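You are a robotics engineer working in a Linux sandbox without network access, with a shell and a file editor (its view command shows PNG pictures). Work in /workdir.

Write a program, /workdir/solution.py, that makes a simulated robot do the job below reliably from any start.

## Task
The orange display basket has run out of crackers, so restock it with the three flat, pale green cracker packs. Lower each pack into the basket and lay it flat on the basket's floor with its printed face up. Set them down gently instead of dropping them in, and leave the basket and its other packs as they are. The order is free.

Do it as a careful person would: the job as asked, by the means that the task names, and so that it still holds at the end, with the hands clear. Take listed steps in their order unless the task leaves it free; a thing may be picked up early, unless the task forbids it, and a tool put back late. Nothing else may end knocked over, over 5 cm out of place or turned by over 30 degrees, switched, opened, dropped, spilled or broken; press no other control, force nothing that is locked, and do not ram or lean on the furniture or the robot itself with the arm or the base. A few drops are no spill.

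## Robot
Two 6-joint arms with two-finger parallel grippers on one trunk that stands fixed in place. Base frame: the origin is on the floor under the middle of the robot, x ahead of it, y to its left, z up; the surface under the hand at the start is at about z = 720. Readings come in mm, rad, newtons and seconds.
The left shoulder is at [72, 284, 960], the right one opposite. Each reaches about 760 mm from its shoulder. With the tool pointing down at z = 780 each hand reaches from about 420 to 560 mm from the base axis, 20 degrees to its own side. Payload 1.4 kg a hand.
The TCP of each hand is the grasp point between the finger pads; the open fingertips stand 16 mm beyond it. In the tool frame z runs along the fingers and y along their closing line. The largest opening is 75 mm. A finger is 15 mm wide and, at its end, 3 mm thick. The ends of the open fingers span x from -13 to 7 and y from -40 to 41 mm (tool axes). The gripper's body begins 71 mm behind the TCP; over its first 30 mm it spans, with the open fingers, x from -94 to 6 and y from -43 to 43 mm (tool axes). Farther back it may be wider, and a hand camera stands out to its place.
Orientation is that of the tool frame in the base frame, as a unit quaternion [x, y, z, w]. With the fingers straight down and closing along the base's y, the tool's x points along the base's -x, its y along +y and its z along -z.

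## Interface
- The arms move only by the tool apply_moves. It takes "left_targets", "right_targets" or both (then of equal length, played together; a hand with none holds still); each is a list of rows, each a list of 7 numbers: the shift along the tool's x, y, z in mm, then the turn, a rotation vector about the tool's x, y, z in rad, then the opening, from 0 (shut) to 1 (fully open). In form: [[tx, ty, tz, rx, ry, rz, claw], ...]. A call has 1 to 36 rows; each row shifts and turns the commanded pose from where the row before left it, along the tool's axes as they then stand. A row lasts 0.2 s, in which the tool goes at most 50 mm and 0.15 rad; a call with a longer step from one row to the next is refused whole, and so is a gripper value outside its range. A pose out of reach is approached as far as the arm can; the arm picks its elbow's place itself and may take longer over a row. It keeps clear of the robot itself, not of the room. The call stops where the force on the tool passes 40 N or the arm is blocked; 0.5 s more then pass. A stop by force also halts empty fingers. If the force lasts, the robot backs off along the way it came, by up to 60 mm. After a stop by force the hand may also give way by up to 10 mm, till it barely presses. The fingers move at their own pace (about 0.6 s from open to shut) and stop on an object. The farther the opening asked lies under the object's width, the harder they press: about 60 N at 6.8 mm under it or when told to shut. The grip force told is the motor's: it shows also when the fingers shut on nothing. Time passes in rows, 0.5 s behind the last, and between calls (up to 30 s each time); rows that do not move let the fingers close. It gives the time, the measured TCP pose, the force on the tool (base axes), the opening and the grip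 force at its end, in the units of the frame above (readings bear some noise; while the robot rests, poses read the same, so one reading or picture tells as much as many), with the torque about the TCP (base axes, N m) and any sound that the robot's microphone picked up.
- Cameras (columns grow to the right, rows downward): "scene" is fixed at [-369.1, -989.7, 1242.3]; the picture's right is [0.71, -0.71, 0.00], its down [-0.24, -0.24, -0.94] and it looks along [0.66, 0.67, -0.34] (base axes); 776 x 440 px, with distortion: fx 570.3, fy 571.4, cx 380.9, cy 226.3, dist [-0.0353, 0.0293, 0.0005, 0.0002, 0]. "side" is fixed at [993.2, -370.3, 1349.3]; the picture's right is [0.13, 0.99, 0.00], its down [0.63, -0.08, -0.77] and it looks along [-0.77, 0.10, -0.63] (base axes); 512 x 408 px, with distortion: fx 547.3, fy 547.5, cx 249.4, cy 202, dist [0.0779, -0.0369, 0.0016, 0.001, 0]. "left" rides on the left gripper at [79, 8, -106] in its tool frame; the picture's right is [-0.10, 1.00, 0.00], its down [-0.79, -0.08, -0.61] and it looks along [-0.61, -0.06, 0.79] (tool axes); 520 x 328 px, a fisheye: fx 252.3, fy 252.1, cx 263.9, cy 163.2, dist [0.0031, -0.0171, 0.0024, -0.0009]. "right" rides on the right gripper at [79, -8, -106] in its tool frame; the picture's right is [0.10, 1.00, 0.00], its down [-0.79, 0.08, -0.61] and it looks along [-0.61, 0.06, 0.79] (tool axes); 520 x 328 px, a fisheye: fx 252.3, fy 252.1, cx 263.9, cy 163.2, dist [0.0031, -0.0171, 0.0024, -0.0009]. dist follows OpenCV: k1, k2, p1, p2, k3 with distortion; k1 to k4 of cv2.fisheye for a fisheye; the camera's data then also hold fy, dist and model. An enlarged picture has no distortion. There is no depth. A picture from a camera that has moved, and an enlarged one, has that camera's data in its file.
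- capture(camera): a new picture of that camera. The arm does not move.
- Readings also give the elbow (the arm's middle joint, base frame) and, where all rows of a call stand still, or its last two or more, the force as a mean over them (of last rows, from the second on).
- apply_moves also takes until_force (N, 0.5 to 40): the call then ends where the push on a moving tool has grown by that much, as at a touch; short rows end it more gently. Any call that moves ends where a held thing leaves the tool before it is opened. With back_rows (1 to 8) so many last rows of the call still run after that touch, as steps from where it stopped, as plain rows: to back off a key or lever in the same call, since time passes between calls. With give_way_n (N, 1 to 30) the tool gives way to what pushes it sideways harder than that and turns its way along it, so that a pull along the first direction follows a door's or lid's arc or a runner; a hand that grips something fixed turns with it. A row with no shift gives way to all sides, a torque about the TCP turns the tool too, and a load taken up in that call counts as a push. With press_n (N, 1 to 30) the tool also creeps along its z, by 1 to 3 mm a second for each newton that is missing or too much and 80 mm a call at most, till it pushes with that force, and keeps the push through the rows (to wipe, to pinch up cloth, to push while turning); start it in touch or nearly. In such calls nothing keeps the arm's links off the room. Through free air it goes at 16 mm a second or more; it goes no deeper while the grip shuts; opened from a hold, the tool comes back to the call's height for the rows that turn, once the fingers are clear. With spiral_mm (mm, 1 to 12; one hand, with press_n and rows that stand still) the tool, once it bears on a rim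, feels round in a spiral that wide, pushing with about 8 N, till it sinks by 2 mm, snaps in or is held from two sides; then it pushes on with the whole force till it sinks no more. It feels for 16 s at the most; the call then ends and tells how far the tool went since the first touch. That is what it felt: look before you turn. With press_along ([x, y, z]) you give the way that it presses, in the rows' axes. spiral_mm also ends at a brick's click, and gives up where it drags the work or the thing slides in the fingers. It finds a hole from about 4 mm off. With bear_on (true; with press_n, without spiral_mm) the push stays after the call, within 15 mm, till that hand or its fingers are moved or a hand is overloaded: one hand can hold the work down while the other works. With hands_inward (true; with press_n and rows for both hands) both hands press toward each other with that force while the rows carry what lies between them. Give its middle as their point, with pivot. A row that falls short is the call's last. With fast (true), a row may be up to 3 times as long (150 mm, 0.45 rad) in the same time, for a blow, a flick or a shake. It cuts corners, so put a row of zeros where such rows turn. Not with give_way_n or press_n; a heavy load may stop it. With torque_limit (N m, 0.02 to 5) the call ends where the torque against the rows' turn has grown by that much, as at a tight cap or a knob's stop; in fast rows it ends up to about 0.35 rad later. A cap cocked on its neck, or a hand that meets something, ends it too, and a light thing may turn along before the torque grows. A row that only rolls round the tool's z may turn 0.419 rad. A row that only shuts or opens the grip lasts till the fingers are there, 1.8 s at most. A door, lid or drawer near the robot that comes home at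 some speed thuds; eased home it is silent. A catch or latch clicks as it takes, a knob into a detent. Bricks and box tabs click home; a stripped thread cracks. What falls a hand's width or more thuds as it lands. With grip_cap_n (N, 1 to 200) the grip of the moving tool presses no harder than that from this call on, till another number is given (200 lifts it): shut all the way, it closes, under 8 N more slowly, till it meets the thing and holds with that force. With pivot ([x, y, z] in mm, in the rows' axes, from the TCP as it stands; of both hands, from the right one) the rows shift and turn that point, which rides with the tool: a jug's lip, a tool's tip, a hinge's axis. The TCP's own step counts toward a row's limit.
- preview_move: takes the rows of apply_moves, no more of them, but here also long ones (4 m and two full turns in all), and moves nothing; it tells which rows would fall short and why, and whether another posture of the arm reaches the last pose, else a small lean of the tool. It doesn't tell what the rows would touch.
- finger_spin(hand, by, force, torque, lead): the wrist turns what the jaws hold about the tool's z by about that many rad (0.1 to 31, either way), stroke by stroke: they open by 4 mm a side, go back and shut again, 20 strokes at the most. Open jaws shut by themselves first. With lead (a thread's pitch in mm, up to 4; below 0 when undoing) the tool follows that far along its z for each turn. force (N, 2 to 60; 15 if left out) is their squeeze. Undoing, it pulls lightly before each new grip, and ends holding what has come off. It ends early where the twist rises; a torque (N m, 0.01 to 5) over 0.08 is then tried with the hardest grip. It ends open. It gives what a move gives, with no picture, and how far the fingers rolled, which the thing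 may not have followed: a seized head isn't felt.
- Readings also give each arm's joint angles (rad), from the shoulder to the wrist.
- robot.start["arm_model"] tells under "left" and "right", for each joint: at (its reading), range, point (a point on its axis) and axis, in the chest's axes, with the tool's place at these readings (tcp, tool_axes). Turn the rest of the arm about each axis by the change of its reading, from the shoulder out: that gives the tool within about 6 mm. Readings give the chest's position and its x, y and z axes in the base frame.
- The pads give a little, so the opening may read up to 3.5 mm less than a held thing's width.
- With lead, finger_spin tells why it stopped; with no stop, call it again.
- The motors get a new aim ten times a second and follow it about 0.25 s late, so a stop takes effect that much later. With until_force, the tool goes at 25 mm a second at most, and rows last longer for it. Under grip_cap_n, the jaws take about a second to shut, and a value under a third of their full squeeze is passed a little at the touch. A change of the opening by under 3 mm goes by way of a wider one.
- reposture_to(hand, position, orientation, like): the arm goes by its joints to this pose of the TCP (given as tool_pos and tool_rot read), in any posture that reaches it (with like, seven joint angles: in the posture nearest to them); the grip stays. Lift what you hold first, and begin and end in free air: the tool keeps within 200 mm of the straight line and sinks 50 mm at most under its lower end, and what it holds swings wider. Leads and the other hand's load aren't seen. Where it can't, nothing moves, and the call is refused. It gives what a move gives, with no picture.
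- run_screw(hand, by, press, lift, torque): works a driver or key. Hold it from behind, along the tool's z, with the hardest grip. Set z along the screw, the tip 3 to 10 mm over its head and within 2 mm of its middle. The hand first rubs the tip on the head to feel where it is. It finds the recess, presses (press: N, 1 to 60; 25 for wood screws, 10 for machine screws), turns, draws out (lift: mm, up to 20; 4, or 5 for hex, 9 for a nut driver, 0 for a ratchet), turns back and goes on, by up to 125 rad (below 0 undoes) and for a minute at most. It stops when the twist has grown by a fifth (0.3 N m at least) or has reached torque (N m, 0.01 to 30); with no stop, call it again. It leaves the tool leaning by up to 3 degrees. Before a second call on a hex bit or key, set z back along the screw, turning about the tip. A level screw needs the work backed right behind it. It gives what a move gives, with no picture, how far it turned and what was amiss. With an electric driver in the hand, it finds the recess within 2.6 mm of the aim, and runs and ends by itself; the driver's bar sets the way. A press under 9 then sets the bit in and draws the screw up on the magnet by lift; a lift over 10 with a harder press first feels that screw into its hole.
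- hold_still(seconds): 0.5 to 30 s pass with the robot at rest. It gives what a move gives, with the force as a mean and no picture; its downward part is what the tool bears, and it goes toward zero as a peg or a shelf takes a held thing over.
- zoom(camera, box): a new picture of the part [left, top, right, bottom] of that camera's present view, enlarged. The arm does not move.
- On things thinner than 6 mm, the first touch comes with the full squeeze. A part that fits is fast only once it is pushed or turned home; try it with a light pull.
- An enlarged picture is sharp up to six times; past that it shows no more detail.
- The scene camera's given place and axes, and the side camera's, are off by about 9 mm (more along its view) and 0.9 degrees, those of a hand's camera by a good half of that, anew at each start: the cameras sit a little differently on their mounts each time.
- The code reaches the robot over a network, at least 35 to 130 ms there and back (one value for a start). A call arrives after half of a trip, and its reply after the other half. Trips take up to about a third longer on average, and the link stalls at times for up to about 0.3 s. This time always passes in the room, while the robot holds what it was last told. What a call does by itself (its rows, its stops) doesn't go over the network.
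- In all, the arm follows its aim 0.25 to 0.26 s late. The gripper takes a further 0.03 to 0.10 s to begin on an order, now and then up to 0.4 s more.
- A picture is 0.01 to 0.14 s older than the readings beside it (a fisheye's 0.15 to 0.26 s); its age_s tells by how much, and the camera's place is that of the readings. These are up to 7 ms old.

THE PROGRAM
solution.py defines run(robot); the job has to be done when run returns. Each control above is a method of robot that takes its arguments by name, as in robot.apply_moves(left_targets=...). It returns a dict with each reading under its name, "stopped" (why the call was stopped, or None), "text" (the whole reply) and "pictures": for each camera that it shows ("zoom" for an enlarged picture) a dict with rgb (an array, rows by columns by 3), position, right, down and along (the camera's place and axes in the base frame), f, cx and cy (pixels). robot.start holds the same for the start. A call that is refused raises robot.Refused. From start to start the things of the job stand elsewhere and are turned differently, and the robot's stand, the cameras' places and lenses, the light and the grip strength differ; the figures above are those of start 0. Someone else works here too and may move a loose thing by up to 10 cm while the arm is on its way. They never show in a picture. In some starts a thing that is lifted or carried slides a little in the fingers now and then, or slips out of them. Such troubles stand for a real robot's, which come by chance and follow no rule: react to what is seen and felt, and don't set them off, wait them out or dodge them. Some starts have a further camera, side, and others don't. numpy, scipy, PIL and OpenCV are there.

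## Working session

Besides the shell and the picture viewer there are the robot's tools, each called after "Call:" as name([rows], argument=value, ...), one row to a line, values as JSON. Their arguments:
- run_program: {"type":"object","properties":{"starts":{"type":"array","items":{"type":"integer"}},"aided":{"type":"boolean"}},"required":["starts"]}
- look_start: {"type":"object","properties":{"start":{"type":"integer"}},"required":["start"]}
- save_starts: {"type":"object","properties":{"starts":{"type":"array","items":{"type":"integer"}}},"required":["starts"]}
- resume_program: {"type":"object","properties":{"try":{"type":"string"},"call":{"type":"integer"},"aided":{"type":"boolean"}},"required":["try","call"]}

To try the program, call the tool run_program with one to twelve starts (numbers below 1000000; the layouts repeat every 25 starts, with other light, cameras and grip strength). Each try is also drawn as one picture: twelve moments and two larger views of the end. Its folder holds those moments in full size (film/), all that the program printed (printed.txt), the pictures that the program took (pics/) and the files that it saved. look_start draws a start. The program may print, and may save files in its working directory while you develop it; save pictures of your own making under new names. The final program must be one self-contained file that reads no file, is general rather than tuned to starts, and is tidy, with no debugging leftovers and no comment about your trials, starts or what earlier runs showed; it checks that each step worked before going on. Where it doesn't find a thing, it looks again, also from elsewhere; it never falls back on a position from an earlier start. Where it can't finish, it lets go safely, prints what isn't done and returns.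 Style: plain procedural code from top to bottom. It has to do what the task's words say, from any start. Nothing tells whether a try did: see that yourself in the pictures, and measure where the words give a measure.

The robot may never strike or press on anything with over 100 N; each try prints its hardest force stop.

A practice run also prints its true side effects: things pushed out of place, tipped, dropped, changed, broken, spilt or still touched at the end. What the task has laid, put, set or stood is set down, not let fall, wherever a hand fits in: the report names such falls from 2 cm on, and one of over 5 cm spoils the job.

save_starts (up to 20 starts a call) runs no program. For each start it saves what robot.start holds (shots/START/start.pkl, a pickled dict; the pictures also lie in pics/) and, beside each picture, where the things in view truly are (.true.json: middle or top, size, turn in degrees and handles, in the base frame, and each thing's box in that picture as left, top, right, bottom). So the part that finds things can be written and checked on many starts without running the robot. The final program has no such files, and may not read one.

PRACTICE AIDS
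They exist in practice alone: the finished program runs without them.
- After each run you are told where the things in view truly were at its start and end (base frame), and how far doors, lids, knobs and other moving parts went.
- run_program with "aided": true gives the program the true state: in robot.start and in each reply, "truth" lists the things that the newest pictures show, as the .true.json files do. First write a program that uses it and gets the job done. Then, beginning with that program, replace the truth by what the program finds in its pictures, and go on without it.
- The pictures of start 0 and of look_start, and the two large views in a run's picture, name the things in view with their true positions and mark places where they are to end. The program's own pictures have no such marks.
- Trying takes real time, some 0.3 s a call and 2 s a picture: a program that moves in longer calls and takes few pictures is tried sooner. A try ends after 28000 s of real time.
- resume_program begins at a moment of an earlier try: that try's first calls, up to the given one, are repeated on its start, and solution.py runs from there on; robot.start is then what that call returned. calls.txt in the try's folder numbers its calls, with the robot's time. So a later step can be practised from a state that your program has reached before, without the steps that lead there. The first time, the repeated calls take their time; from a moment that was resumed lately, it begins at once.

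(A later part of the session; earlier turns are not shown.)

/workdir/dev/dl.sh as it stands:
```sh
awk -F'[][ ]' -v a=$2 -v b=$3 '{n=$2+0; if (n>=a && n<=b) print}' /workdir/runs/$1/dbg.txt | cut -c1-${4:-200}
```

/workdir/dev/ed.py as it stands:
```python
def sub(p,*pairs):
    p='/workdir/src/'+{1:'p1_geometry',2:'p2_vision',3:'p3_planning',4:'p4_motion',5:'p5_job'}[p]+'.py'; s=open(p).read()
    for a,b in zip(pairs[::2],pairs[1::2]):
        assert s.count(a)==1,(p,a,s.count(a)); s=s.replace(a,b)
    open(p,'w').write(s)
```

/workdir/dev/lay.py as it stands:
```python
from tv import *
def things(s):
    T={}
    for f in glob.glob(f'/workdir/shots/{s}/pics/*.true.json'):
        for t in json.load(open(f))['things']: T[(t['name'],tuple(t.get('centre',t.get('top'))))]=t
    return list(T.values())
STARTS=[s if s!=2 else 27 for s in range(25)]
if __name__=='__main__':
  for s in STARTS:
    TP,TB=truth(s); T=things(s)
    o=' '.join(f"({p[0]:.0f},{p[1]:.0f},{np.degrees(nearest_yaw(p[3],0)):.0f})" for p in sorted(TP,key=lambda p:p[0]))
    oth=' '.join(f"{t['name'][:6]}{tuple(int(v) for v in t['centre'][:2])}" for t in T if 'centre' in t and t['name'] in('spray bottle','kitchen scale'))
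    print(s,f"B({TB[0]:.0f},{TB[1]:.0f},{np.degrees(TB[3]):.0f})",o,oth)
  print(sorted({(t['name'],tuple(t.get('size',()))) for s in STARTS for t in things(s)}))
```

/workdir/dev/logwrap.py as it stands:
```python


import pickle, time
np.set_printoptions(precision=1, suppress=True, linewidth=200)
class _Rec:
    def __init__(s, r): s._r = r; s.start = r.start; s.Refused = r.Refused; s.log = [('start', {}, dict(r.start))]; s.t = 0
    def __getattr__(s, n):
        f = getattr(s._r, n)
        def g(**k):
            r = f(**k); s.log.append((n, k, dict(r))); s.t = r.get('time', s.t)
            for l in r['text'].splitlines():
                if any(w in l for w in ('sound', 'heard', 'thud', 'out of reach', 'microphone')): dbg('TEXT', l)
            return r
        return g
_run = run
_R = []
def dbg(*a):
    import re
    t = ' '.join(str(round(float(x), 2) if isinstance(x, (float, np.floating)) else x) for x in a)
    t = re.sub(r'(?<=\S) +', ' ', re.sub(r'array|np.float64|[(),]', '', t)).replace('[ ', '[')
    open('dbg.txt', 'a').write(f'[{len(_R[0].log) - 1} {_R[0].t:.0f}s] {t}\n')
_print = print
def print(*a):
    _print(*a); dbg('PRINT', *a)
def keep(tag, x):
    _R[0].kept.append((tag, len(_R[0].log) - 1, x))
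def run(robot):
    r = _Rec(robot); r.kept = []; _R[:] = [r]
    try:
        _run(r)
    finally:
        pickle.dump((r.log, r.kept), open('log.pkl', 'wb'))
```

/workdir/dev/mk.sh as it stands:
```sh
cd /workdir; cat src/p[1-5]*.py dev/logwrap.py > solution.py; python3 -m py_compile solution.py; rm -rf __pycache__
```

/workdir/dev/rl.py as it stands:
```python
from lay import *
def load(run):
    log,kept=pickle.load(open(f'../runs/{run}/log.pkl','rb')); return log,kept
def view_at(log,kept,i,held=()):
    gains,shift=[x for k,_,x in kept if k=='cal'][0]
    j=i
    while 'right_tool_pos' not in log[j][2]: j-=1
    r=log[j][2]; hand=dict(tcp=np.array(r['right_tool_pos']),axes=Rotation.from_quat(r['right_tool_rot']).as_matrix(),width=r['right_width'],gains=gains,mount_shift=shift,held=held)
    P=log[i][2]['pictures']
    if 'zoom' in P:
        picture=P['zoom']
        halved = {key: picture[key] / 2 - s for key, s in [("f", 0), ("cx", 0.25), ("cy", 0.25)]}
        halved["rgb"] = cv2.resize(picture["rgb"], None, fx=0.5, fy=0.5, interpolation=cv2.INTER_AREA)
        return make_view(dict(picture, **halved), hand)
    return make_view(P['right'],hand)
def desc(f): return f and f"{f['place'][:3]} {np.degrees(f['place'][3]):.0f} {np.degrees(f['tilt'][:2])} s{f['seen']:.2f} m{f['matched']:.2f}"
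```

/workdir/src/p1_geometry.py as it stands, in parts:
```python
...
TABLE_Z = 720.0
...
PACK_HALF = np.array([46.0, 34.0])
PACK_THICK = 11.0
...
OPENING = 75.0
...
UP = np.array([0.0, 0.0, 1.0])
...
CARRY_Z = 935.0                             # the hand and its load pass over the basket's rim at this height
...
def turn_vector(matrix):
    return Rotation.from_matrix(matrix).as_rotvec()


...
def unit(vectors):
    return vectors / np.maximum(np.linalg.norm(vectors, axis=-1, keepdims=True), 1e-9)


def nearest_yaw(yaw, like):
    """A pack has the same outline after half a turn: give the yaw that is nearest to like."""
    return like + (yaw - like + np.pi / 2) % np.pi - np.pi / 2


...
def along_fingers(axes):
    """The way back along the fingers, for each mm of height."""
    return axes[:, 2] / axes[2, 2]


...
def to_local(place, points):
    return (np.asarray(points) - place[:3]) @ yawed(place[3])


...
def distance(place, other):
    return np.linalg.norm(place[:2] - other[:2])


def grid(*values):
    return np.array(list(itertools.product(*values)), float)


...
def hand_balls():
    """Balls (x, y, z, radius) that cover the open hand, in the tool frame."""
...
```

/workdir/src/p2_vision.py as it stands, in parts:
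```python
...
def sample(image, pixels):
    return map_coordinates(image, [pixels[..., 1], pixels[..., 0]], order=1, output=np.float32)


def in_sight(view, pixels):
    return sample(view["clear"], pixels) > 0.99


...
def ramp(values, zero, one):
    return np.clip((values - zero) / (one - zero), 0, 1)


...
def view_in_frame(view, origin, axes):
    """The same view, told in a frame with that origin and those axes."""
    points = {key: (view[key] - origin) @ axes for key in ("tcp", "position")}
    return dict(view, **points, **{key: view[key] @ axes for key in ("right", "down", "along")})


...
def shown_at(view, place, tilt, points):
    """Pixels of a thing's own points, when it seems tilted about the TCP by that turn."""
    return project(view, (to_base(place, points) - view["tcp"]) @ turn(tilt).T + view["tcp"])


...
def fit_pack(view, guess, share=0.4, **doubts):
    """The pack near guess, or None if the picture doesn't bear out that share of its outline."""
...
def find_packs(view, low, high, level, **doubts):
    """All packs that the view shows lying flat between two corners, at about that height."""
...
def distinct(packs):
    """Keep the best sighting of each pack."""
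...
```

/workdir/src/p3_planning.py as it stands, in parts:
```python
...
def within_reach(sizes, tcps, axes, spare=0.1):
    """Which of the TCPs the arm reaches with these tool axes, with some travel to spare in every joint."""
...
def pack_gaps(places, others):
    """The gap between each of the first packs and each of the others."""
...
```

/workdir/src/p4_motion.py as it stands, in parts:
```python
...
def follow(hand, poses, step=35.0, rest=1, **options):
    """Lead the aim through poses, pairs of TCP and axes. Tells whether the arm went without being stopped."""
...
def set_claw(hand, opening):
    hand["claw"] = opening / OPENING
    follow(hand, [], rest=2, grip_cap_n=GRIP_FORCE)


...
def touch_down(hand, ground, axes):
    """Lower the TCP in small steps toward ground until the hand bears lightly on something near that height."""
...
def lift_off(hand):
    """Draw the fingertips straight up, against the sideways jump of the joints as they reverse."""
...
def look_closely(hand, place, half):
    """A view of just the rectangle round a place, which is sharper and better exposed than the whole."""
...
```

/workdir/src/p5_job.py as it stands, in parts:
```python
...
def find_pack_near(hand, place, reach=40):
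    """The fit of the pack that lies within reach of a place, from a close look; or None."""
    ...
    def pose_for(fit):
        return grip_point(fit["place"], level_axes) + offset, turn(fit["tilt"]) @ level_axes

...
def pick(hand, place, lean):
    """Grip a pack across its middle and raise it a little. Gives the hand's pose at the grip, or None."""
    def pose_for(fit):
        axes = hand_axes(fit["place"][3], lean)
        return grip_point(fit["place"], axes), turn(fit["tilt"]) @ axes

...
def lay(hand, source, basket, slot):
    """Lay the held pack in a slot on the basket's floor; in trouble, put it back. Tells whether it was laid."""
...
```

View /workdir/dev/a.png

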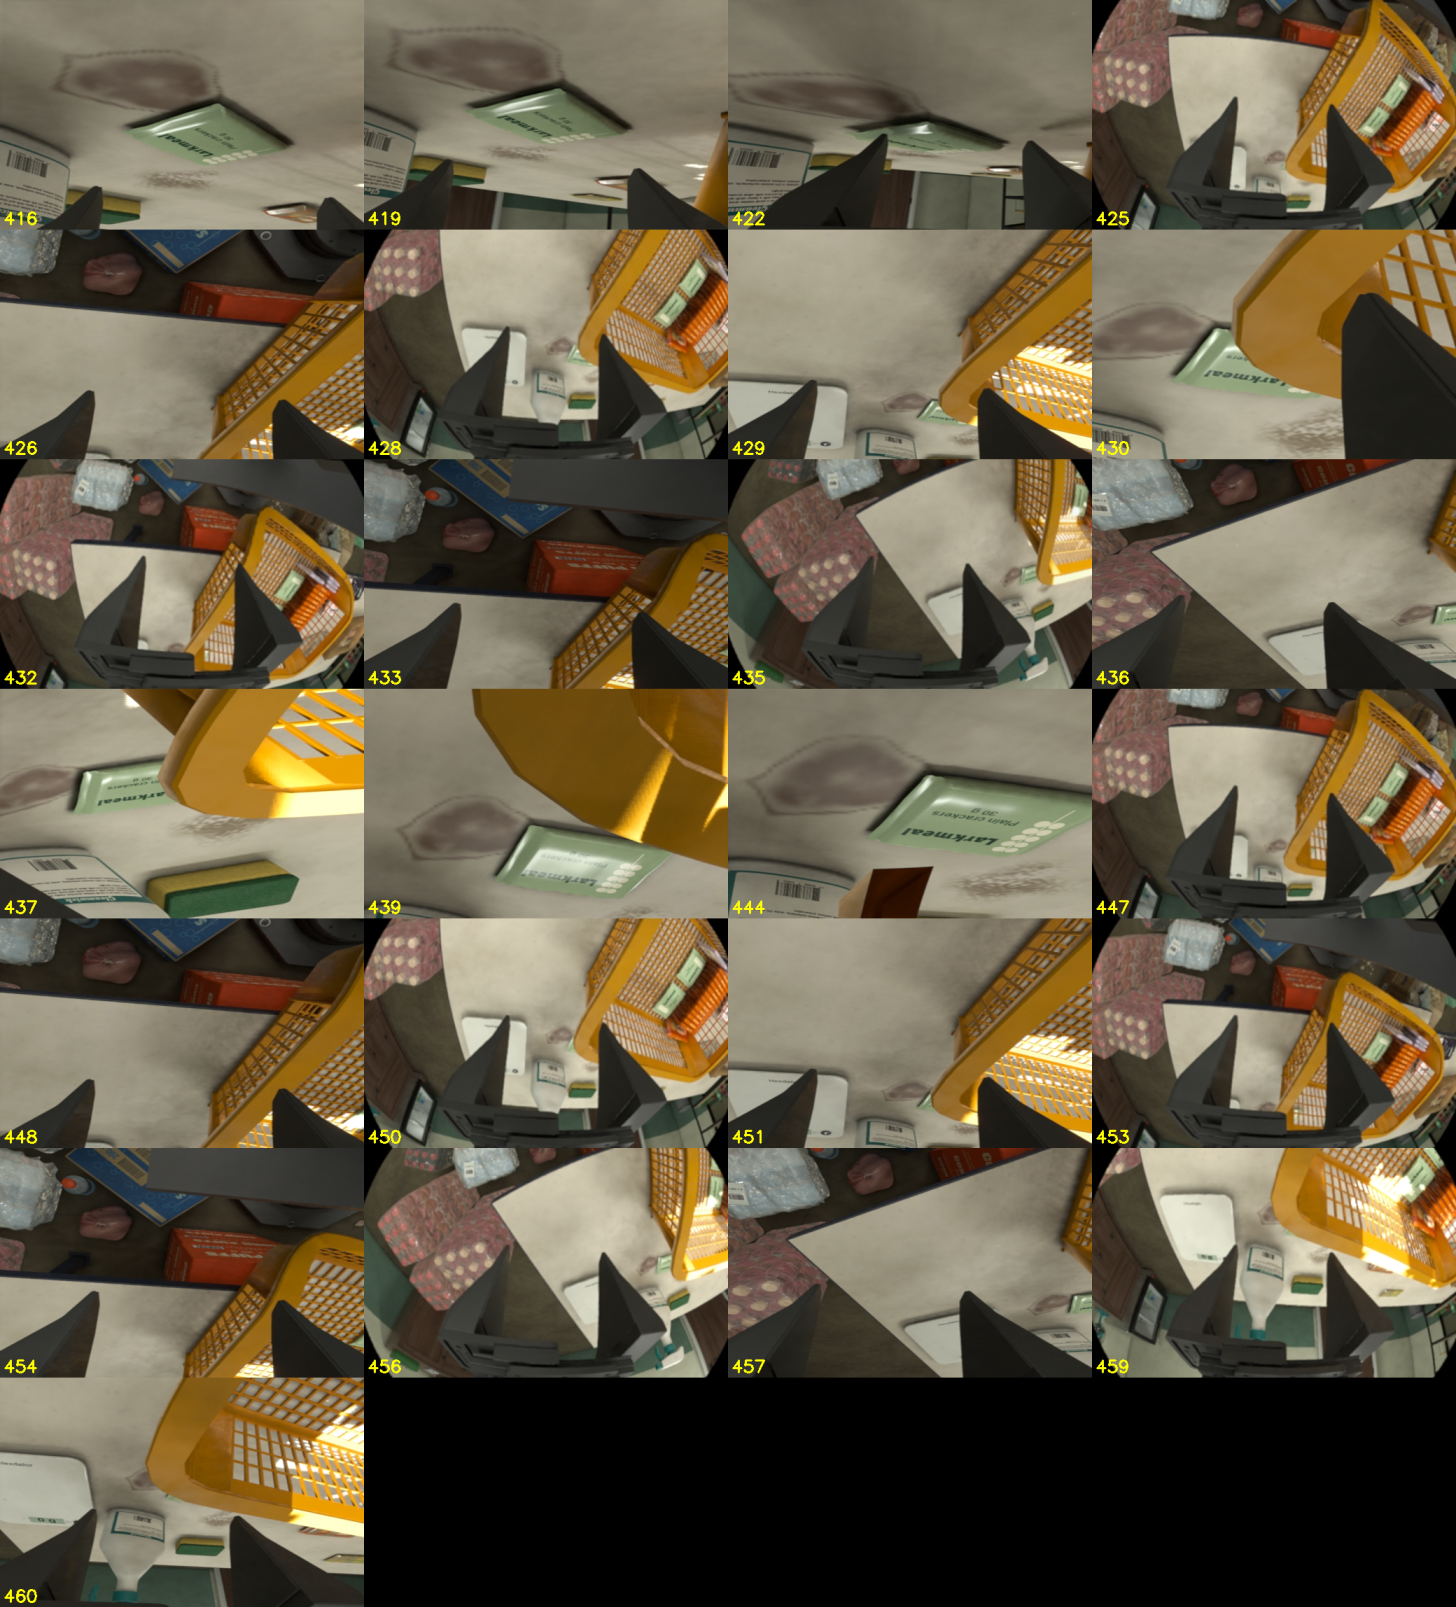

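```bash
cd /workdir/dev && rm -rf src_v3 && cp -r ../src src_v3 && cat > e1.py <<'E'
from ed import sub
sub(2,'''    view["green"] = (ramp(np.minimum(over_red, 0.02 + 1.4 * over_blue), 0.01, 0.12)
                     * ramp(np.maximum(over_red, over_blue), 0.55, 0.4) * ramp(green, 35, 60))
''','''    tinge = np.minimum(0.7 * over_red + 0.3 * over_blue, 2 * over_red)  # much the same in warm and in cool light
    view["green"] = (ramp(tinge, 0.015, 0.1) * ramp(over_blue, -0.12, -0.06)
                     * ramp(np.maximum(over_red, over_blue), 0.55, 0.4) * ramp(green, 35, 60))
''','''    face = shown_at(view, fit["place"], fit["tilt"], grid(range(-40, 41, 4), range(-28, 29, 4), [PACK_THICK]))
    red, green, _ = [np.median(sample(plane, face)) for plane in cv2.split(view["colour"])]
    pale = red >= 0.7 * green
    fit['pale'] = red / (green + 1e-6)  # DEV
''','''    face = shown_at(view, fit["place"], fit["tilt"], grid(range(-40, 41, 4), range(-28, 29, 4), [PACK_THICK]))
    red, green, _ = [sample(plane, face[in_sight(view, face)]) for plane in cv2.split(view["colour"])]
    pale = np.sum(red >= 0.7 * green) > len(red) / 2
    fit['pale'] = np.sum(red >= 0.7 * green) / (len(red) + 1e-6)  # DEV
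''')
sub(3,'''def hand_clearance(sizes, room, tcps, axes, slant=UP):
    """The least gap to the obstacles while the hand comes down that slant to each TCP; negative where it can't."""
    balls = hand_balls()
    tries = sum(np.linalg.norm(tcps - tcp, axis=1) < 25 for tcp, other in sizes["tried"]
                if np.linalg.norm(turn_vector(other.T @ axes)) < 0.15)
    gaps = np.where(within_reach(sizes, tcps, axes) & (tries < 2), 99.0, -99.0)
    for height''','''def gaps_on_way(sizes, room, tcps, axes, slant):
    """The least gap to the obstacles while the hand comes down that slant to each TCP; negative where it can't."""
    balls = hand_balls()
    gaps = np.full(len(tcps), 99.0)
    for height''','''    return gaps


def grip_point''','''    return gaps


def hand_clearance(sizes, room, tcps, axes, slant=UP):
    """The gaps on the way to TCPs that may be planned for: well within reach, and not yet tried twice."""
    tries = sum(np.linalg.norm(tcps - tcp, axis=1) < 25 for tcp, other in sizes["tried"]
                if np.linalg.norm(turn_vector(other.T @ axes)) < 0.15)
    allowed = within_reach(sizes, tcps, axes) & (tries < 2)
    gaps = np.full(len(tcps), -99.0)
    gaps[allowed] = gaps_on_way(sizes, room, tcps[allowed], axes, slant)
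    return gaps


def grip_point''')
sub(4,'''def rise(hand, height):
    """Go up to that height, as straight as the arm's reach allows."""
    lifts = np.linspace(0, max(height - hand["aim"][2], 0), 5)[1:]
    return follow(hand, [(hand["aim"] + UP * lift, hand["aim_axes"]) for lift in lifts], step=25)''',
'''def rise(hand, height, slant=UP):
    """Go up that slant to a height, as straight as the arm's reach allows."""
    lifts = np.linspace(0, max(height - hand["aim"][2], 0), 5)[1:]
    return follow(hand, [(hand["aim"] + slant * lift, hand["aim_axes"]) for lift in lifts], step=25)''',
'lag[2] > 26 or','lag[2] > 20 or')
sub(5,'''    fits = find_packs(look_closely(hand, place, PACK_HALF + reach - 5), place - 80 - reach, place + 80 + reach, place[2])
    for fit in fits:
        if distance(fit["place"], place) < reach:
            fit["place"][3] = nearest_yaw(fit["place"][3], place[3])
            return fit
    return None
''','''    view = look_closely(hand, place, PACK_HALF + reach - 5)
    fits = [fit_pack(view, place), *find_packs(view, place - 80 - reach, place + 80 + reach, place[2])]
    near = [fit for fit in fits if fit and distance(fit["place"], place) < reach]
    for fit in near:
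        fit["place"][3] = nearest_yaw(fit["place"][3], place[3])
    return max(near, key=lambda fit: fit["matched"] - 0.06 * abs(fit["place"][3] - place[3]), default=None)
''','''        for rough in distinct([fit for view in views for fit in find_packs(view, (150, -800), (820, 300), TABLE_Z)]):
''','''        roughs = [fit for view in views for fit in find_packs(view, (150, -800), (820, 300), TABLE_Z, tilt_doubt=0.015)]
        for rough in distinct(roughs):
''','''fit = find_pack_near(hand, rough["place"])''','''fit = find_pack_near(hand, rough["place"], 55)''',
'''def home_in(hand, place, pose_for, heights, slant=UP):
    """Come down over a pack, finding it anew at each height. Gives its last fit, or None if it isn't as planned."""
    fit =''','''def home_in(hand, room, place, pose_for, heights, slant=UP):
    """Come down over a pack, finding it anew at each height. Gives its last fit, or None if it isn't as planned."""
    def gap_at(found):
        level_tcp, level_axes = pose_for({"place": np.array([*found[:2], place[2], found[3]]), "tilt": np.zeros(3)})
        return gaps_on_way(hand["sizes"], room, level_tcp[None], level_axes, slant)[0]

    def as_planned(found):
        dbg('    gap', np.array([gap_at(place), gap_at(found)]))
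        return (distance(found, place) < 25 and abs(found[3] - place[3]) < 0.3
                and gap_at(found) > np.clip(gap_at(place) - 6, 0, 14))

    fit =''','''if not (came and fit and distance(fit["place"], place) < 25 and abs(fit["place"][3] - place[3]) < 0.3):''','''if not (came and fit and as_planned(fit["place"])):''',
'''def slide(hand, place, level_axes, offset, opening, shift):
    """Set the fingertips on a pack and draw it over the table."""''','''def slide(hand, room, place, level_axes, offset, opening, shift):
    """Set the fingertips on a pack and draw it over the table. Tells whether the hand got through that."""''',
'''    fit = home_in(hand, place, pose_for, (100, 48, 20), along_fingers(level_axes))
    if fit:
        tcp, axes = pose_for(fit)
        set_claw(hand, opening)
        if touch_down(hand, tcp, axes):
            follow(hand, [(hand["aim"] + shift + 8 * unit(shift), axes)], step=12)
            dbg('    slide', hand['tcp'] - tcp, hand['tcp'] - hand['aim'])
        lift_off(hand)
        set_claw(hand, OPENING)
''','''    slant, slid = along_fingers(level_axes), False
    fit = home_in(hand, room, place, pose_for, (100, 48, 20), slant)
    if fit:
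        tcp, axes = pose_for(fit)
        set_claw(hand, opening)
        slid = touch_down(hand, tcp, axes) and follow(hand, [(hand["aim"] + shift + 8 * unit(shift), axes)], step=12)
        dbg('    slide', hand['tcp'] - tcp, hand['tcp'] - hand['aim'])
        lift_off(hand)
        set_claw(hand, OPENING)
    rise(hand, CARRY_Z, UP if slid else slant)
    return slid
''','def pick(hand, place, lean):','def pick(hand, room, place, lean):','fit = home_in(hand, place, pose_for, np.geo','fit = home_in(hand, room, place, pose_for, np.geo',
'[12, 5, 7, 0.15]','[16, 9, 12, 0.15]',
'''        source = None
        if "slide" in step:
            slide(hand, step["pack"], *step["slide"])
        else:
            slot = step["slot"]
            source = pick(hand, step["pack"], slot[4])
            if source and lay(hand, source, basket, slot):
                laid.append(np.array([*to_local(basket, slot[:3]), slot[3] - basket[3]]))
        if source or strays:
            survey = None
''','''        if "slot" in step:
            slot, survey = step["slot"], None
            source = pick(hand, room, step["pack"], slot[4])
            if source and lay(hand, source, basket, slot):
                laid.append(np.array([*to_local(basket, slot[:3]), slot[3] - basket[3]]))
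        elif not slide(hand, room, step["pack"], *step["slide"]) or strays:
            survey = None
''')
E
python3 e1.py && sh mk.sh && cat ../runs/0{17,20,21,22,23,24,25}*/dbg.txt | grep '    sink' | python3 -c "
import sys,re,numpy as np
z=[float(re.findall(r'-?\d+\.\d*',l)[-1]) for l in sys.stdin]; print(len(z),np.sort(z)[-25:])"; cat ../runs/0{17,20,21,22,23,24,25}*/dbg.txt | grep '  hold' | python3 -c "
import sys,re,numpy as np
np.set_printoptions(precision=1,suppress=True)
z=[[float(x) for x in re.findall(r'-?\d+\.\d*',l)] for l in sys.stdin]; z=np.array([x for x in z if len(x)==8]); print(len(z)); print(np.percentile(z,[0,1,5,50,95,99,100],axis=0))"
```

```text
2527 [10.2 10.2 10.2 10.3 10.3 10.4 10.5 10.5 10.6 10.6 10.7 10.9 10.9 11.
 11.4 11.4 11.7 11.9 12.3 12.4 12.6 12.6 13.9 22.5 23.4]
307
[[ 66.  -13.3  -4.9  -5.6  -2.6  -4.8  -8.1   0.3]
 [ 66.   -7.7  -1.7  -5.3  -1.9  -2.9  -4.    0.4]
 [ 66.1  -2.7  -1.3  -4.8  -1.1  -1.3  -0.7   0.5]
 [ 66.4   1.1   0.2  -3.1   0.    0.2   0.6   0.7]
 [ 66.7   4.9   2.   -0.9   0.8   1.4   3.8   0.7]
 [ 66.9  11.9   3.3   6.7   1.8   2.3   7.7   0.7]
 [ 67.7  20.2   4.2   7.4   3.6   4.4  11.2   0.7]]
```

```bash
cd /workdir/dev && cat > e1.py <<'E'
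from ed import sub
sub(5,'''def find_pack_near(hand, place, reach=40):
    """The fit of the pack that lies within reach of a place, from a close look; or None."""''',
'''def find_pack_near(hand, place, reach=55, yaw_trust=0.0):
    """The fit of the pack that lies within reach of a place, from a close look; or None."""''',
'fit["matched"] - 0.06 * abs','fit["matched"] - yaw_trust * abs',
'find_pack_near(hand, rough["place"], 55)','find_pack_near(hand, rough["place"])',
'find_pack_near(hand, place, 55)','find_pack_near(hand, place)',
'find_pack_near(hand, fit["place"])','find_pack_near(hand, fit["place"], reach=40, yaw_trust=0.06)')
E
python3 e1.py && sh mk.sh
```

```text
(no output)
```

Call:
resume_program(try="025_start180", call=189)

```text
start 180: the program crashed; ended at 219 s after 0 calls; force stops 0; side effects: none; picture: runs/026_start180/film.png
truly, at the start (base frame, mm): cracker pack middle [362.0, -484.0, 725.0], turned -3.0 degrees; orange display basket top [449.0, -70.0, 726.0], turned -90.0 degrees; cracker pack middle [476.0, -375.0, 725.0], turned -91.0 degrees; cracker pack middle [606.0, -375.0, 725.0], turned -96.0 degrees; tea biscuit pack middle [338.0, -22.0, 759.0], turned -90.0 degrees; tea biscuit pack middle [313.0, 74.0, 759.0], turned -90.0 degrees; tea biscuit pack middle [325.0, 74.0, 759.0], turned -90.0 degrees; tea biscuit pack middle [337.0, 74.0, 759.0], turned -90.0 degrees; sandwich biscuit pack middle [353.0, 33.0, 753.0], turned -92.0 degrees; sandwich biscuit pack middle [369.0, 28.0, 753.0], turned -91.0 degrees; sandwich biscuit pack middle [384.0, 42.0, 753.0], turned -92.0 degrees; sandwich biscuit pack middle [400.0, 40.0, 753.0], turned -91.0 degrees; sandwich biscuit pack middle [415.0, 42.0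, 753.0], turned -91.0 degrees; sandwich biscuit pack middle [431.0, 38.0, 753.0], turned -91.0 degrees; sandwich biscuit pack middle [447.0, 38.0, 753.0], turned -91.0 degrees; sandwich biscuit pack middle [462.0, 42.0, 753.0], turned -91.0 degrees
truly, at the end (base frame, mm): cracker pack middle [407.0, -106.0, 731.0], turned 0.0 degrees; orange display basket top [449.0, -70.0, 726.0], turned -90.0 degrees; cracker pack middle [516.0, -187.0, 731.0], turned 180.0 degrees; cracker pack middle [671.0, -302.0, 725.0], turned -99.0 degrees; crisp bag middle [367.0, 358.0, 741.0], turned 3.0 degrees; crisp bag middle [405.0, 209.0, 741.0], turned -89.0 degrees; tea biscuit pack middle [313.0, 74.0, 759.0], turned -90.0 degrees; tea biscuit pack middle [325.0, 74.0, 759.0], turned -90.0 degrees; tea biscuit pack middle [337.0, 74.0, 759.0], turned -90.0 degrees; sandwich biscuit pack middle [384.0, 42.0, 753.0], turned -92.0 degrees; sandwich biscuit pack middle [353.0, 33.0, 753.0], turned -92.0 degrees; sandwich biscuit pack middle [400.0, 40.0, 753.0], turned -92.0 degrees; sandwich biscuit pack middle [368.0, 28.0, 753.0], turned -91.0 degrees; sandwich biscuit pack middle [415.0, 42.0, 753.0], turned -91.0 degrees; sandwich biscuit pack middle [431.0, 38.0, 753.0], turned -91.0 degrees; sandwich biscuit pack middle [446.0, 38.0, 753.0], turned -91.0 degrees
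truly, parts that move: spray bottle trigger turns from 0 (shut) to 20 (open) degrees: -0 at the start, -0 to -0 on the way, -0 at the end; kitchen scale tare button slides from 0 (shut) to 2 (open) mm: -0 at the start, -0 to -0 on the way, -0 at the end
Traceback (most recent call last):
  File "solution.py", line 1250, in run
    _run(r)
    ~~~~^^^
  File "solution.py", line 1214, in run
    left = take_hand(robot, "left")
  File "solution.py", line 758, in take_hand
    hand["lens"] = view_in_frame(dict(robot.start["pictures"][side], tcp=hand["tcp"]), hand["tcp"], hand["axes"])
                                      ~~~~~~~~~~~~~~~~~~~~~~~^^^^^^
KeyError: 'left'
```

```bash
cd /workdir/dev && cat > e1.py <<'E'
from ed import sub
sub(4,'''    hand["lens"] = view_in_frame(dict(robot.start["pictures"][side], tcp=hand["tcp"]), hand["tcp"], hand["axes"])
''','''    picture = robot.capture(camera=side)["pictures"][side]
    hand["lens"] = view_in_frame(dict(picture, tcp=hand["tcp"]), hand["tcp"], hand["axes"])
''')
E
grep -n 'hand\["lens"\] =' ../src/p4_motion.py; grep -q 'robot.start\["pictures"\]' ../src/p4_motion.py && python3 e1.py; sh mk.sh; sed -n 5,15p ../src/p4_motion.py; cat logwrap.py
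```

```text
11:    hand["lens"] = view_in_frame(dict(robot.start["pictures"][side], tcp=hand["tcp"]), hand["tcp"], hand["axes"])
def take_hand(robot, side):
    """The state of one hand: where it is (tcp, axes), where it is told to be (aim, aim_axes) and its grip."""
    hand = {"robot": robot, "side": side, "sizes": arm_sizes(robot.start, side), "aim_known": True,
            "claw": 1.0, "held": [], "sighted": [], "gains": np.ones(3), "mount_shift": np.zeros(3)}
    read(hand, robot.start)
    hand["aim"], hand["aim_axes"] = hand["tcp"], hand["axes"]
    picture = robot.capture(camera=side)["pictures"][side]
    hand["lens"] = view_in_frame(dict(picture, tcp=hand["tcp"]), hand["tcp"], hand["axes"])
    return hand




import pickle, time
np.set_printoptions(precision=1, suppress=True, linewidth=200)
class _Rec:
    def __init__(s, r): s._r = r; s.start = r.start; s.Refused = r.Refused; s.log = [('start', {}, dict(r.start))]; s.t = 0
    def __getattr__(s, n):
        f = getattr(s._r, n)
        def g(**k):
            r = f(**k); s.log.append((n, k, dict(r))); s.t = r.get('time', s.t)
            for l in r['text'].splitlines():
                if any(w in l for w in ('sound', 'heard', 'thud', 'out of reach', 'microphone')): dbg('TEXT', l)
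            return r
        return g
_run = run
_R = []
def dbg(*a):
    import re
    t = ' '.join(str(round(float(x), 2) if isinstance(x, (float, np.floating)) else x) for x in a)
    t = re.sub(r'(?<=\S) +', ' ', re.sub(r'array|np.float64|[(),]', '', t)).replace('[ ', '[')
    open('dbg.txt', 'a').write(f'[{len(_R[0].log) - 1} {_R[0].t:.0f}s] {t}\n')
_print = print
def print(*a):
    _print(*a); dbg('PRINT', *a)
def keep(tag, x):
    _R[0].kept.append((tag, len(_R[0].log) - 1, x))
def run(robot):
    r = _Rec(robot); r.kept = []; _R[:] = [r]
    try:
        _run(r)
    finally:
        pickle.dump((r.log, r.kept), open('log.pkl', 'wb'))
```

Call:
resume_program(try="025_start180", call=189)

```text
start 180: the program ran to its end; ended at 545 s after 283 calls; force stops 0; side effects: none; picture: runs/027_start180/film.png
truly, at the start (base frame, mm): cracker pack middle [362.0, -484.0, 725.0], turned -3.0 degrees; orange display basket top [449.0, -70.0, 726.0], turned -90.0 degrees; cracker pack middle [476.0, -375.0, 725.0], turned -91.0 degrees; cracker pack middle [606.0, -375.0, 725.0], turned -96.0 degrees; tea biscuit pack middle [338.0, -22.0, 759.0], turned -90.0 degrees; tea biscuit pack middle [313.0, 74.0, 759.0], turned -90.0 degrees; tea biscuit pack middle [325.0, 74.0, 759.0], turned -90.0 degrees; tea biscuit pack middle [337.0, 74.0, 759.0], turned -90.0 degrees; sandwich biscuit pack middle [353.0, 33.0, 753.0], turned -92.0 degrees; sandwich biscuit pack middle [369.0, 28.0, 753.0], turned -91.0 degrees; sandwich biscuit pack middle [384.0, 42.0, 753.0], turned -92.0 degrees; sandwich biscuit pack middle [400.0, 40.0, 753.0], turned -91.0 degrees; sandwich biscuit pack middle [415.0, 42.0, 753.0], turned -91.0 degrees;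 sandwich biscuit pack middle [431.0, 38.0, 753.0], turned -91.0 degrees; sandwich biscuit pack middle [447.0, 38.0, 753.0], turned -91.0 degrees; sandwich biscuit pack middle [462.0, 42.0, 753.0], turned -91.0 degrees
truly, at the end (base frame, mm): cracker pack middle [487.0, -189.0, 742.0], turned 0.0 degrees; orange display basket top [449.0, -70.0, 726.0], turned -90.0 degrees; cracker pack middle [517.0, -186.0, 731.0], turned 180.0 degrees; cracker pack middle [520.0, -106.0, 731.0], turned 180.0 degrees; crisp bag middle [367.0, 358.0, 741.0], turned 3.0 degrees; crisp bag middle [405.0, 209.0, 741.0], turned -89.0 degrees; tea biscuit pack middle [313.0, 74.0, 759.0], turned -90.0 degrees; tea biscuit pack middle [325.0, 74.0, 759.0], turned -90.0 degrees; tea biscuit pack middle [337.0, 74.0, 759.0], turned -90.0 degrees; sandwich biscuit pack middle [384.0, 42.0, 753.0], turned -92.0 degrees; sandwich biscuit pack middle [353.0, 33.0, 753.0], turned -92.0 degrees; sandwich biscuit pack middle [400.0, 40.0, 753.0], turned -92.0 degrees; sandwich biscuit pack middle [368.0, 28.0, 753.0], turned -91.0 degrees; sandwich biscuit pack middle [415.0, 42.0, 753.0], turned -91.0 degrees; sandwich biscuit pack middle [431.0, 38.0, 753.0], turned -91.0 degrees; sandwich biscuit pack middle [447.0, 38.0, 753.0], turned -91.0 degrees
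truly, parts that move: spray bottle trigger turns from 0 (shut) to 20 (open) degrees: -0 at the start, -0 to -0 on the way, -0 at the end; kitchen scale tare button slides from 0 (shut) to 2 (open) mm: -0 at the start, -0 to -0 on the way, -0 at the end
Not done: 1 of the packs can't be found.
```

```bash
cd /workdir && sh dev/dl.sh 027_start180 0 290 220 | grep -v '  td \|  up \|  sink ' | head -70; cd dev; cat > t28.py <<'E'
from rl import *
log,kept=load(sys.argv[1]); V=[(i,x) for k,i,x in kept if k=='floorview'][int(sys.argv[2]):int(sys.argv[3])]
ims=[cv2.resize(np.vstack([v['rgb'][:,:,::-1],np.uint8(np.dstack([v['clear']*60,v['green']*255,v['green']*255]))]),(480,960)) for i,v in V]
cv2.imwrite('a.png',np.hstack(ims))
E
python3 t28.py 027_start180 0 3
```

```text
[10 226s] cal [100. 103.9 118.7 100. 104.1 119. ] [-2.4 -6.1 7.5]
[14 234s]   sight [452.1 -64.4 721.5] [268.1] [3.8 -3. ] [50.1 33.5 73.9]
[17 238s]   sight [445.6 -66.1 722.2] [268.3] [4.9 -3.4] [62.1 38.4 69.4]
[20 241s]   sight [444.6 -58.5 728.9] [267.9] [4.3 -2.6] [53.8 27.1 74.3]
[21 241s]   inside [[31. -41.9 2.5] 1.57 1.0 1.0 [114.2 63.6 16.9] 1.6 0.77 1.0 [33.9 -37.3 1.2] 1.58 0.99 1.0 [44.4 -38.2 -0.3] 1.58 0.99 1.0 [123.7 71.6 5.4] 1.54 0.94 1.0]
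[21 241s] basket [447.4 -63. 720. 4.7] laid [] strays [36.4 -39.1 1.1 1.6 119. 67.6 11.1 1.5] unseen 0
[21 241s] step {'pack': [407.1 -98.1 721.1 -0. ] 'slot': [492.2 -182. 726. 6.3 0.2 16.7]} [117.5 48.7 6. ]
[26 260s]   home 110.0 [412. -92.8 726.9] [-1.5] [3.6 -2.8] 0.99 [3.5 7.2 -102.2]
[26 260s]     gap [16.1 16.6]
[29 263s]   home 56.48 [410.8 -91.9 728.5] [-1.5] [3.7 -2.4] 0.99 [-2.1 0.1 -58.9]
[29 263s]     gap [16.1 16.4]
[31 264s]   home 29.0 [410. -91.8 727.5] [-1.5] [3.9 -2.5] 0.99 [-1.3 0.1 -29.2]
[31 264s]     gap [16.1 16.3]
[42 273s]   down True [0.1 1.2 -4. ] [0.3 0.5 -0.1]
[43 275s]   grip 66.3
[48 281s]   hold 66.3 [-0.8 0.7 -4. ] [1.] [0.6 0.7] 0.64
[50 283s]   basket [11.6 -3.4 6.3] [-0.2] [2.5 -3.5] [27. 14.2 65.6]
[52 285s]   hold 66.3 [-0.8 0.8 -4.5] [0.8] [0.4 0.2] 0.69
[63 296s]   floor True [1.8 -0.4 15.1]
[73 311s]   sight [452.8 -64.6 721.5] [268.3] [3.9 -2.9] [50.1 33.7 74.4]
[76 315s]   sight [445.2 -67.2 722.1] [268.4] [5. -3.5] [62.5 38.9 68.8]
[79 318s]   sight [438.2 -57.7 725.6] [268.2] [3.9 -3.9] [54.9 29.7 74. ]
[80 318s]   inside [[119.4 45.5 7.2] 1.55 0.43 1.0 [122.9 45.2 7.5] 1.67 0.8 1.0]
[80 318s] basket [445.4 -63.2 720. 4.7] laid [121.2 45.3 7.3 1.7] strays [] unseen 0
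[84 323s]   table [694.6 -331.8 726.9] 0.99 [681.8 -329.3 724.5] [-1.2 -3.4] 0.98 1.0
[88 326s]   table [745.3 -326.7 717.2] 0.74 [752.1 -336.6 714.9] [4.1 2.8] 0.73 1.0
[90 329s]   truer [681.8 -329.3 724.5] [681.2 -311.5 729.8] 0.97
[92 331s]   truer [752.1 -336.6 714.9] [762.7 -327.5 719.9] 0.7
[92 331s] step {'pack': [681.2 -311.5 720. 1.4] 'slide': 0.28 0.65 [-10. -61. 11.] [-150. -90. 0.]} False
[97 338s]   home 100 [679.1 -308.2 728.9] [80.2] [0.8 -5.4] 0.98 [78.6 2.8 -84.9]
[97 338s]     gap [47.6 43.9]
[100 341s]   home 48 [679.2 -305.7 733.3] [79.7] [0.4 -4.6] 0.87 [41. -1.3 -38.4]
[100 341s]     gap [47.6 41.5]
[102 343s]   home 20 [678.1 -304.7 734.1] [78.7] [-0.1 -4.5] 0.73 [9.3 3. -23.7]
[102 343s]     gap [47.6 40.3]
[113 356s]     slide [-139.4 -91.8 -0.8] [15.2 0.7 17.6]
[121 365s]   table [539.2 -404.8 726.3] 0.98 [526. -393.8 724.4] [-3.3 -4.1] 1.0 1.0
[125 367s]   table [541.6 -396.5 729.6] 0.99 [532.7 -388.4 729.4] [-2.3 -3.6] 0.97 1.0
[129 370s]   table [541.7 -408.8 723.9] 0.95 [523.7 -403.9 722.4] [-2.2 -3.7] 1.0 1.0
[133 374s]   table [537.6 -421.2 722.3] 1.0 [526.2 -409.2 724. ] [-4. -3.5] 1.0 1.0
[137 377s]   table [543.3 -382.8 731.8] 0.99 [535.6 -383.7 729.4] [-0.1 -3.4] 0.83 0.99
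[139 380s]   truer [526. -393.8 724.4] [529.7 -388.1 727.2] 0.95
[139 380s] step {'pack': [529.7 -388.1 720. 1.4] 'slot': [517.5 -96.2 726. 6.3 0.5 17.6]} [30.9 73. 6. ]
[145 389s]   home 75.0 [523.1 -385.4 723.2] [78.7] [-1.3 -3.8] 0.99 [1.8 7.1 -71.2]
[145 389s]     gap [34.1 31.6]
[147 391s]   home 46.64 [523.2 -385.3 724.8] [78.8] [-2. -3.7] 0.96 [0.2 -3.9 -32.5]
[147 391s]     gap [34.1 31.6]
[149 392s]   home 29.0 [522.8 -384.5 724.2] [78.9] [-1.7 -3.8] 0.95 [0.8 0.7 -35. ]
[149 392s]     gap [34.1 30.9]
[164 404s]   down True [-0.7 -0.2 -1.8] [0.1 0.2 0.4]
[165 406s]   grip 66.2
[170 412s]   hold 66.2 [2.9 1.1 -3.7] [0.1] [0.3 0.5] 0.53
[172 416s]   basket [6.2 3.7 12.2] [0.2] [4.3 -4.1] [29.9 17.2 71.7]
[174 417s]   hold 66.2 [0.9 0.3 -3.2] [0.] [0.1 0.4] 0.58
[185 429s]   floor True [6.3 2.9 12.2]
[195 443s]   sight [453.6 -64.9 722.1] [268.2] [4. -2.8] [49.3 32.8 73.7]
[198 447s]   sight [450. -64. 723.4] [267.3] [4.5 -2.6] [63.3 37.2 69. ]
[201 450s]   sight [442.2 -58.2 727.5] [268.] [4.1 -2.9] [55.5 29.6 75.8]
[202 450s]   inside [[30.6 73.6 3. ] 1.57 0.82 1.0 [114.9 37.7 10.1] 1.56 0.68 1.0 [34. 72.6 7.4] 1.56 0.92 1.0 [114.2 44.3 8.6] 1.69 0.64 1.0 [121.6 44.4 7.8] 1.66 0.81 1.0 [38. 77.8 2.4] 1.63 0.58 1.0]
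[202 450s] basket [448.6 -62.4 720. 4.7] laid [116.9 42.1 8.8 1.7 34.2 74.7 4.3 1.6] strays [] unseen 0
[217 467s] STUCK 1 of the packs can't be found
[223 472s] cal [100. 104. 118.8 100. 104. 119. ] [-2.5 -6.3 7.4]
[227 480s]   sight [453.5 -64.4 722. ] [268.2] [3.9 -2.8] [49.4 33.4 74.2]
[230 484s]   sight [445.1 -67.1 721.9] [268.4] [4.9 -3.4] [63.7 38.5 68.9]
[233 487s]   sight [437.6 -56.6 726.1] [268.2] [3.7 -4. ] [55.2 31.4 74.2]
[234 487s]   inside [[31.4 73.3 3.6] 1.57 0.63 1.0 [34. 75.2 6. ] 1.56 0.97 1.0 [119.1 45.2 7.5] 1.55 0.44 1.0 [121. 74.1 6.1] 1.6 0.88 1.0 [39.6 77.5 3.3] 1.59 0.55 1.0]
[234 487s] basket [445.4 -62.7 720. 4.7] laid [121. 74.1 6.1 1.6 35. 75.3 4.3 1.6] strays [] unseen 0
[249 504s] STUCK 1 of the packs can't be found
[255 510s] cal [100. 103.9 118.8 100. 104. 118.9] [-2.6 -6.1 7.1]
[259 518s]   sight [453.4 -64.5 722. ] [268.2] [3.8 -2.9] [49.8 33.6 74.3]
```

View /workdir/dev/a.png

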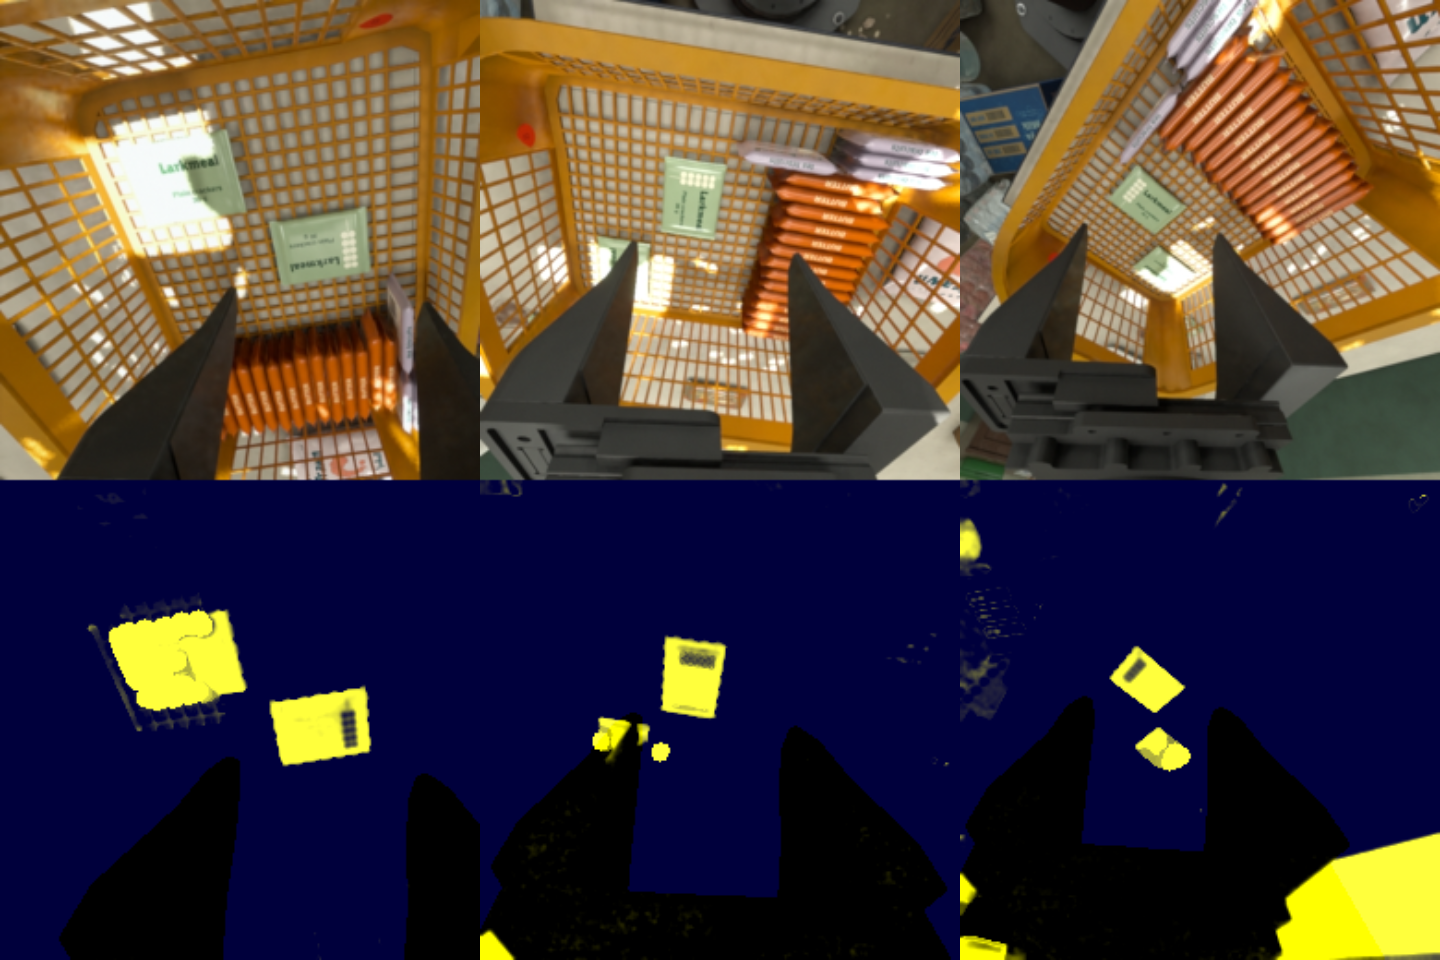

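```bash
cd /workdir/dev && cat > e1.py <<'E'
from ed import sub
sub(5,'''        strays.sort(key=lambda pack: distance(pack, place))
        if strays and distance(strays[0], place) < 35:
            if np.all(pack_gaps(strays[0][None], np.reshape(laid, (-1, 4))) > -10):
                laid.append(strays.pop(0))
''','''        offsets = [distance(pack, place) for pack in strays]
        if min(offsets, default=np.inf) < 35:
            nearest = np.argmin(offsets)
            if np.all(pack_gaps(strays[nearest][None], np.reshape(laid, (-1, 4))) > -10):
                laid.append(strays.pop(nearest))
''','(strays, []) if leave_strays else ([], strays)','(strays, []) if leave_strays else (strays[1:], strays[:1])',
'for fit in packs]\n    hand["sighted"]','for fit in packs[:wanted]]\n    hand["sighted"]')
E
python3 e1.py && sh mk.sh
```

```text
(no output)
```

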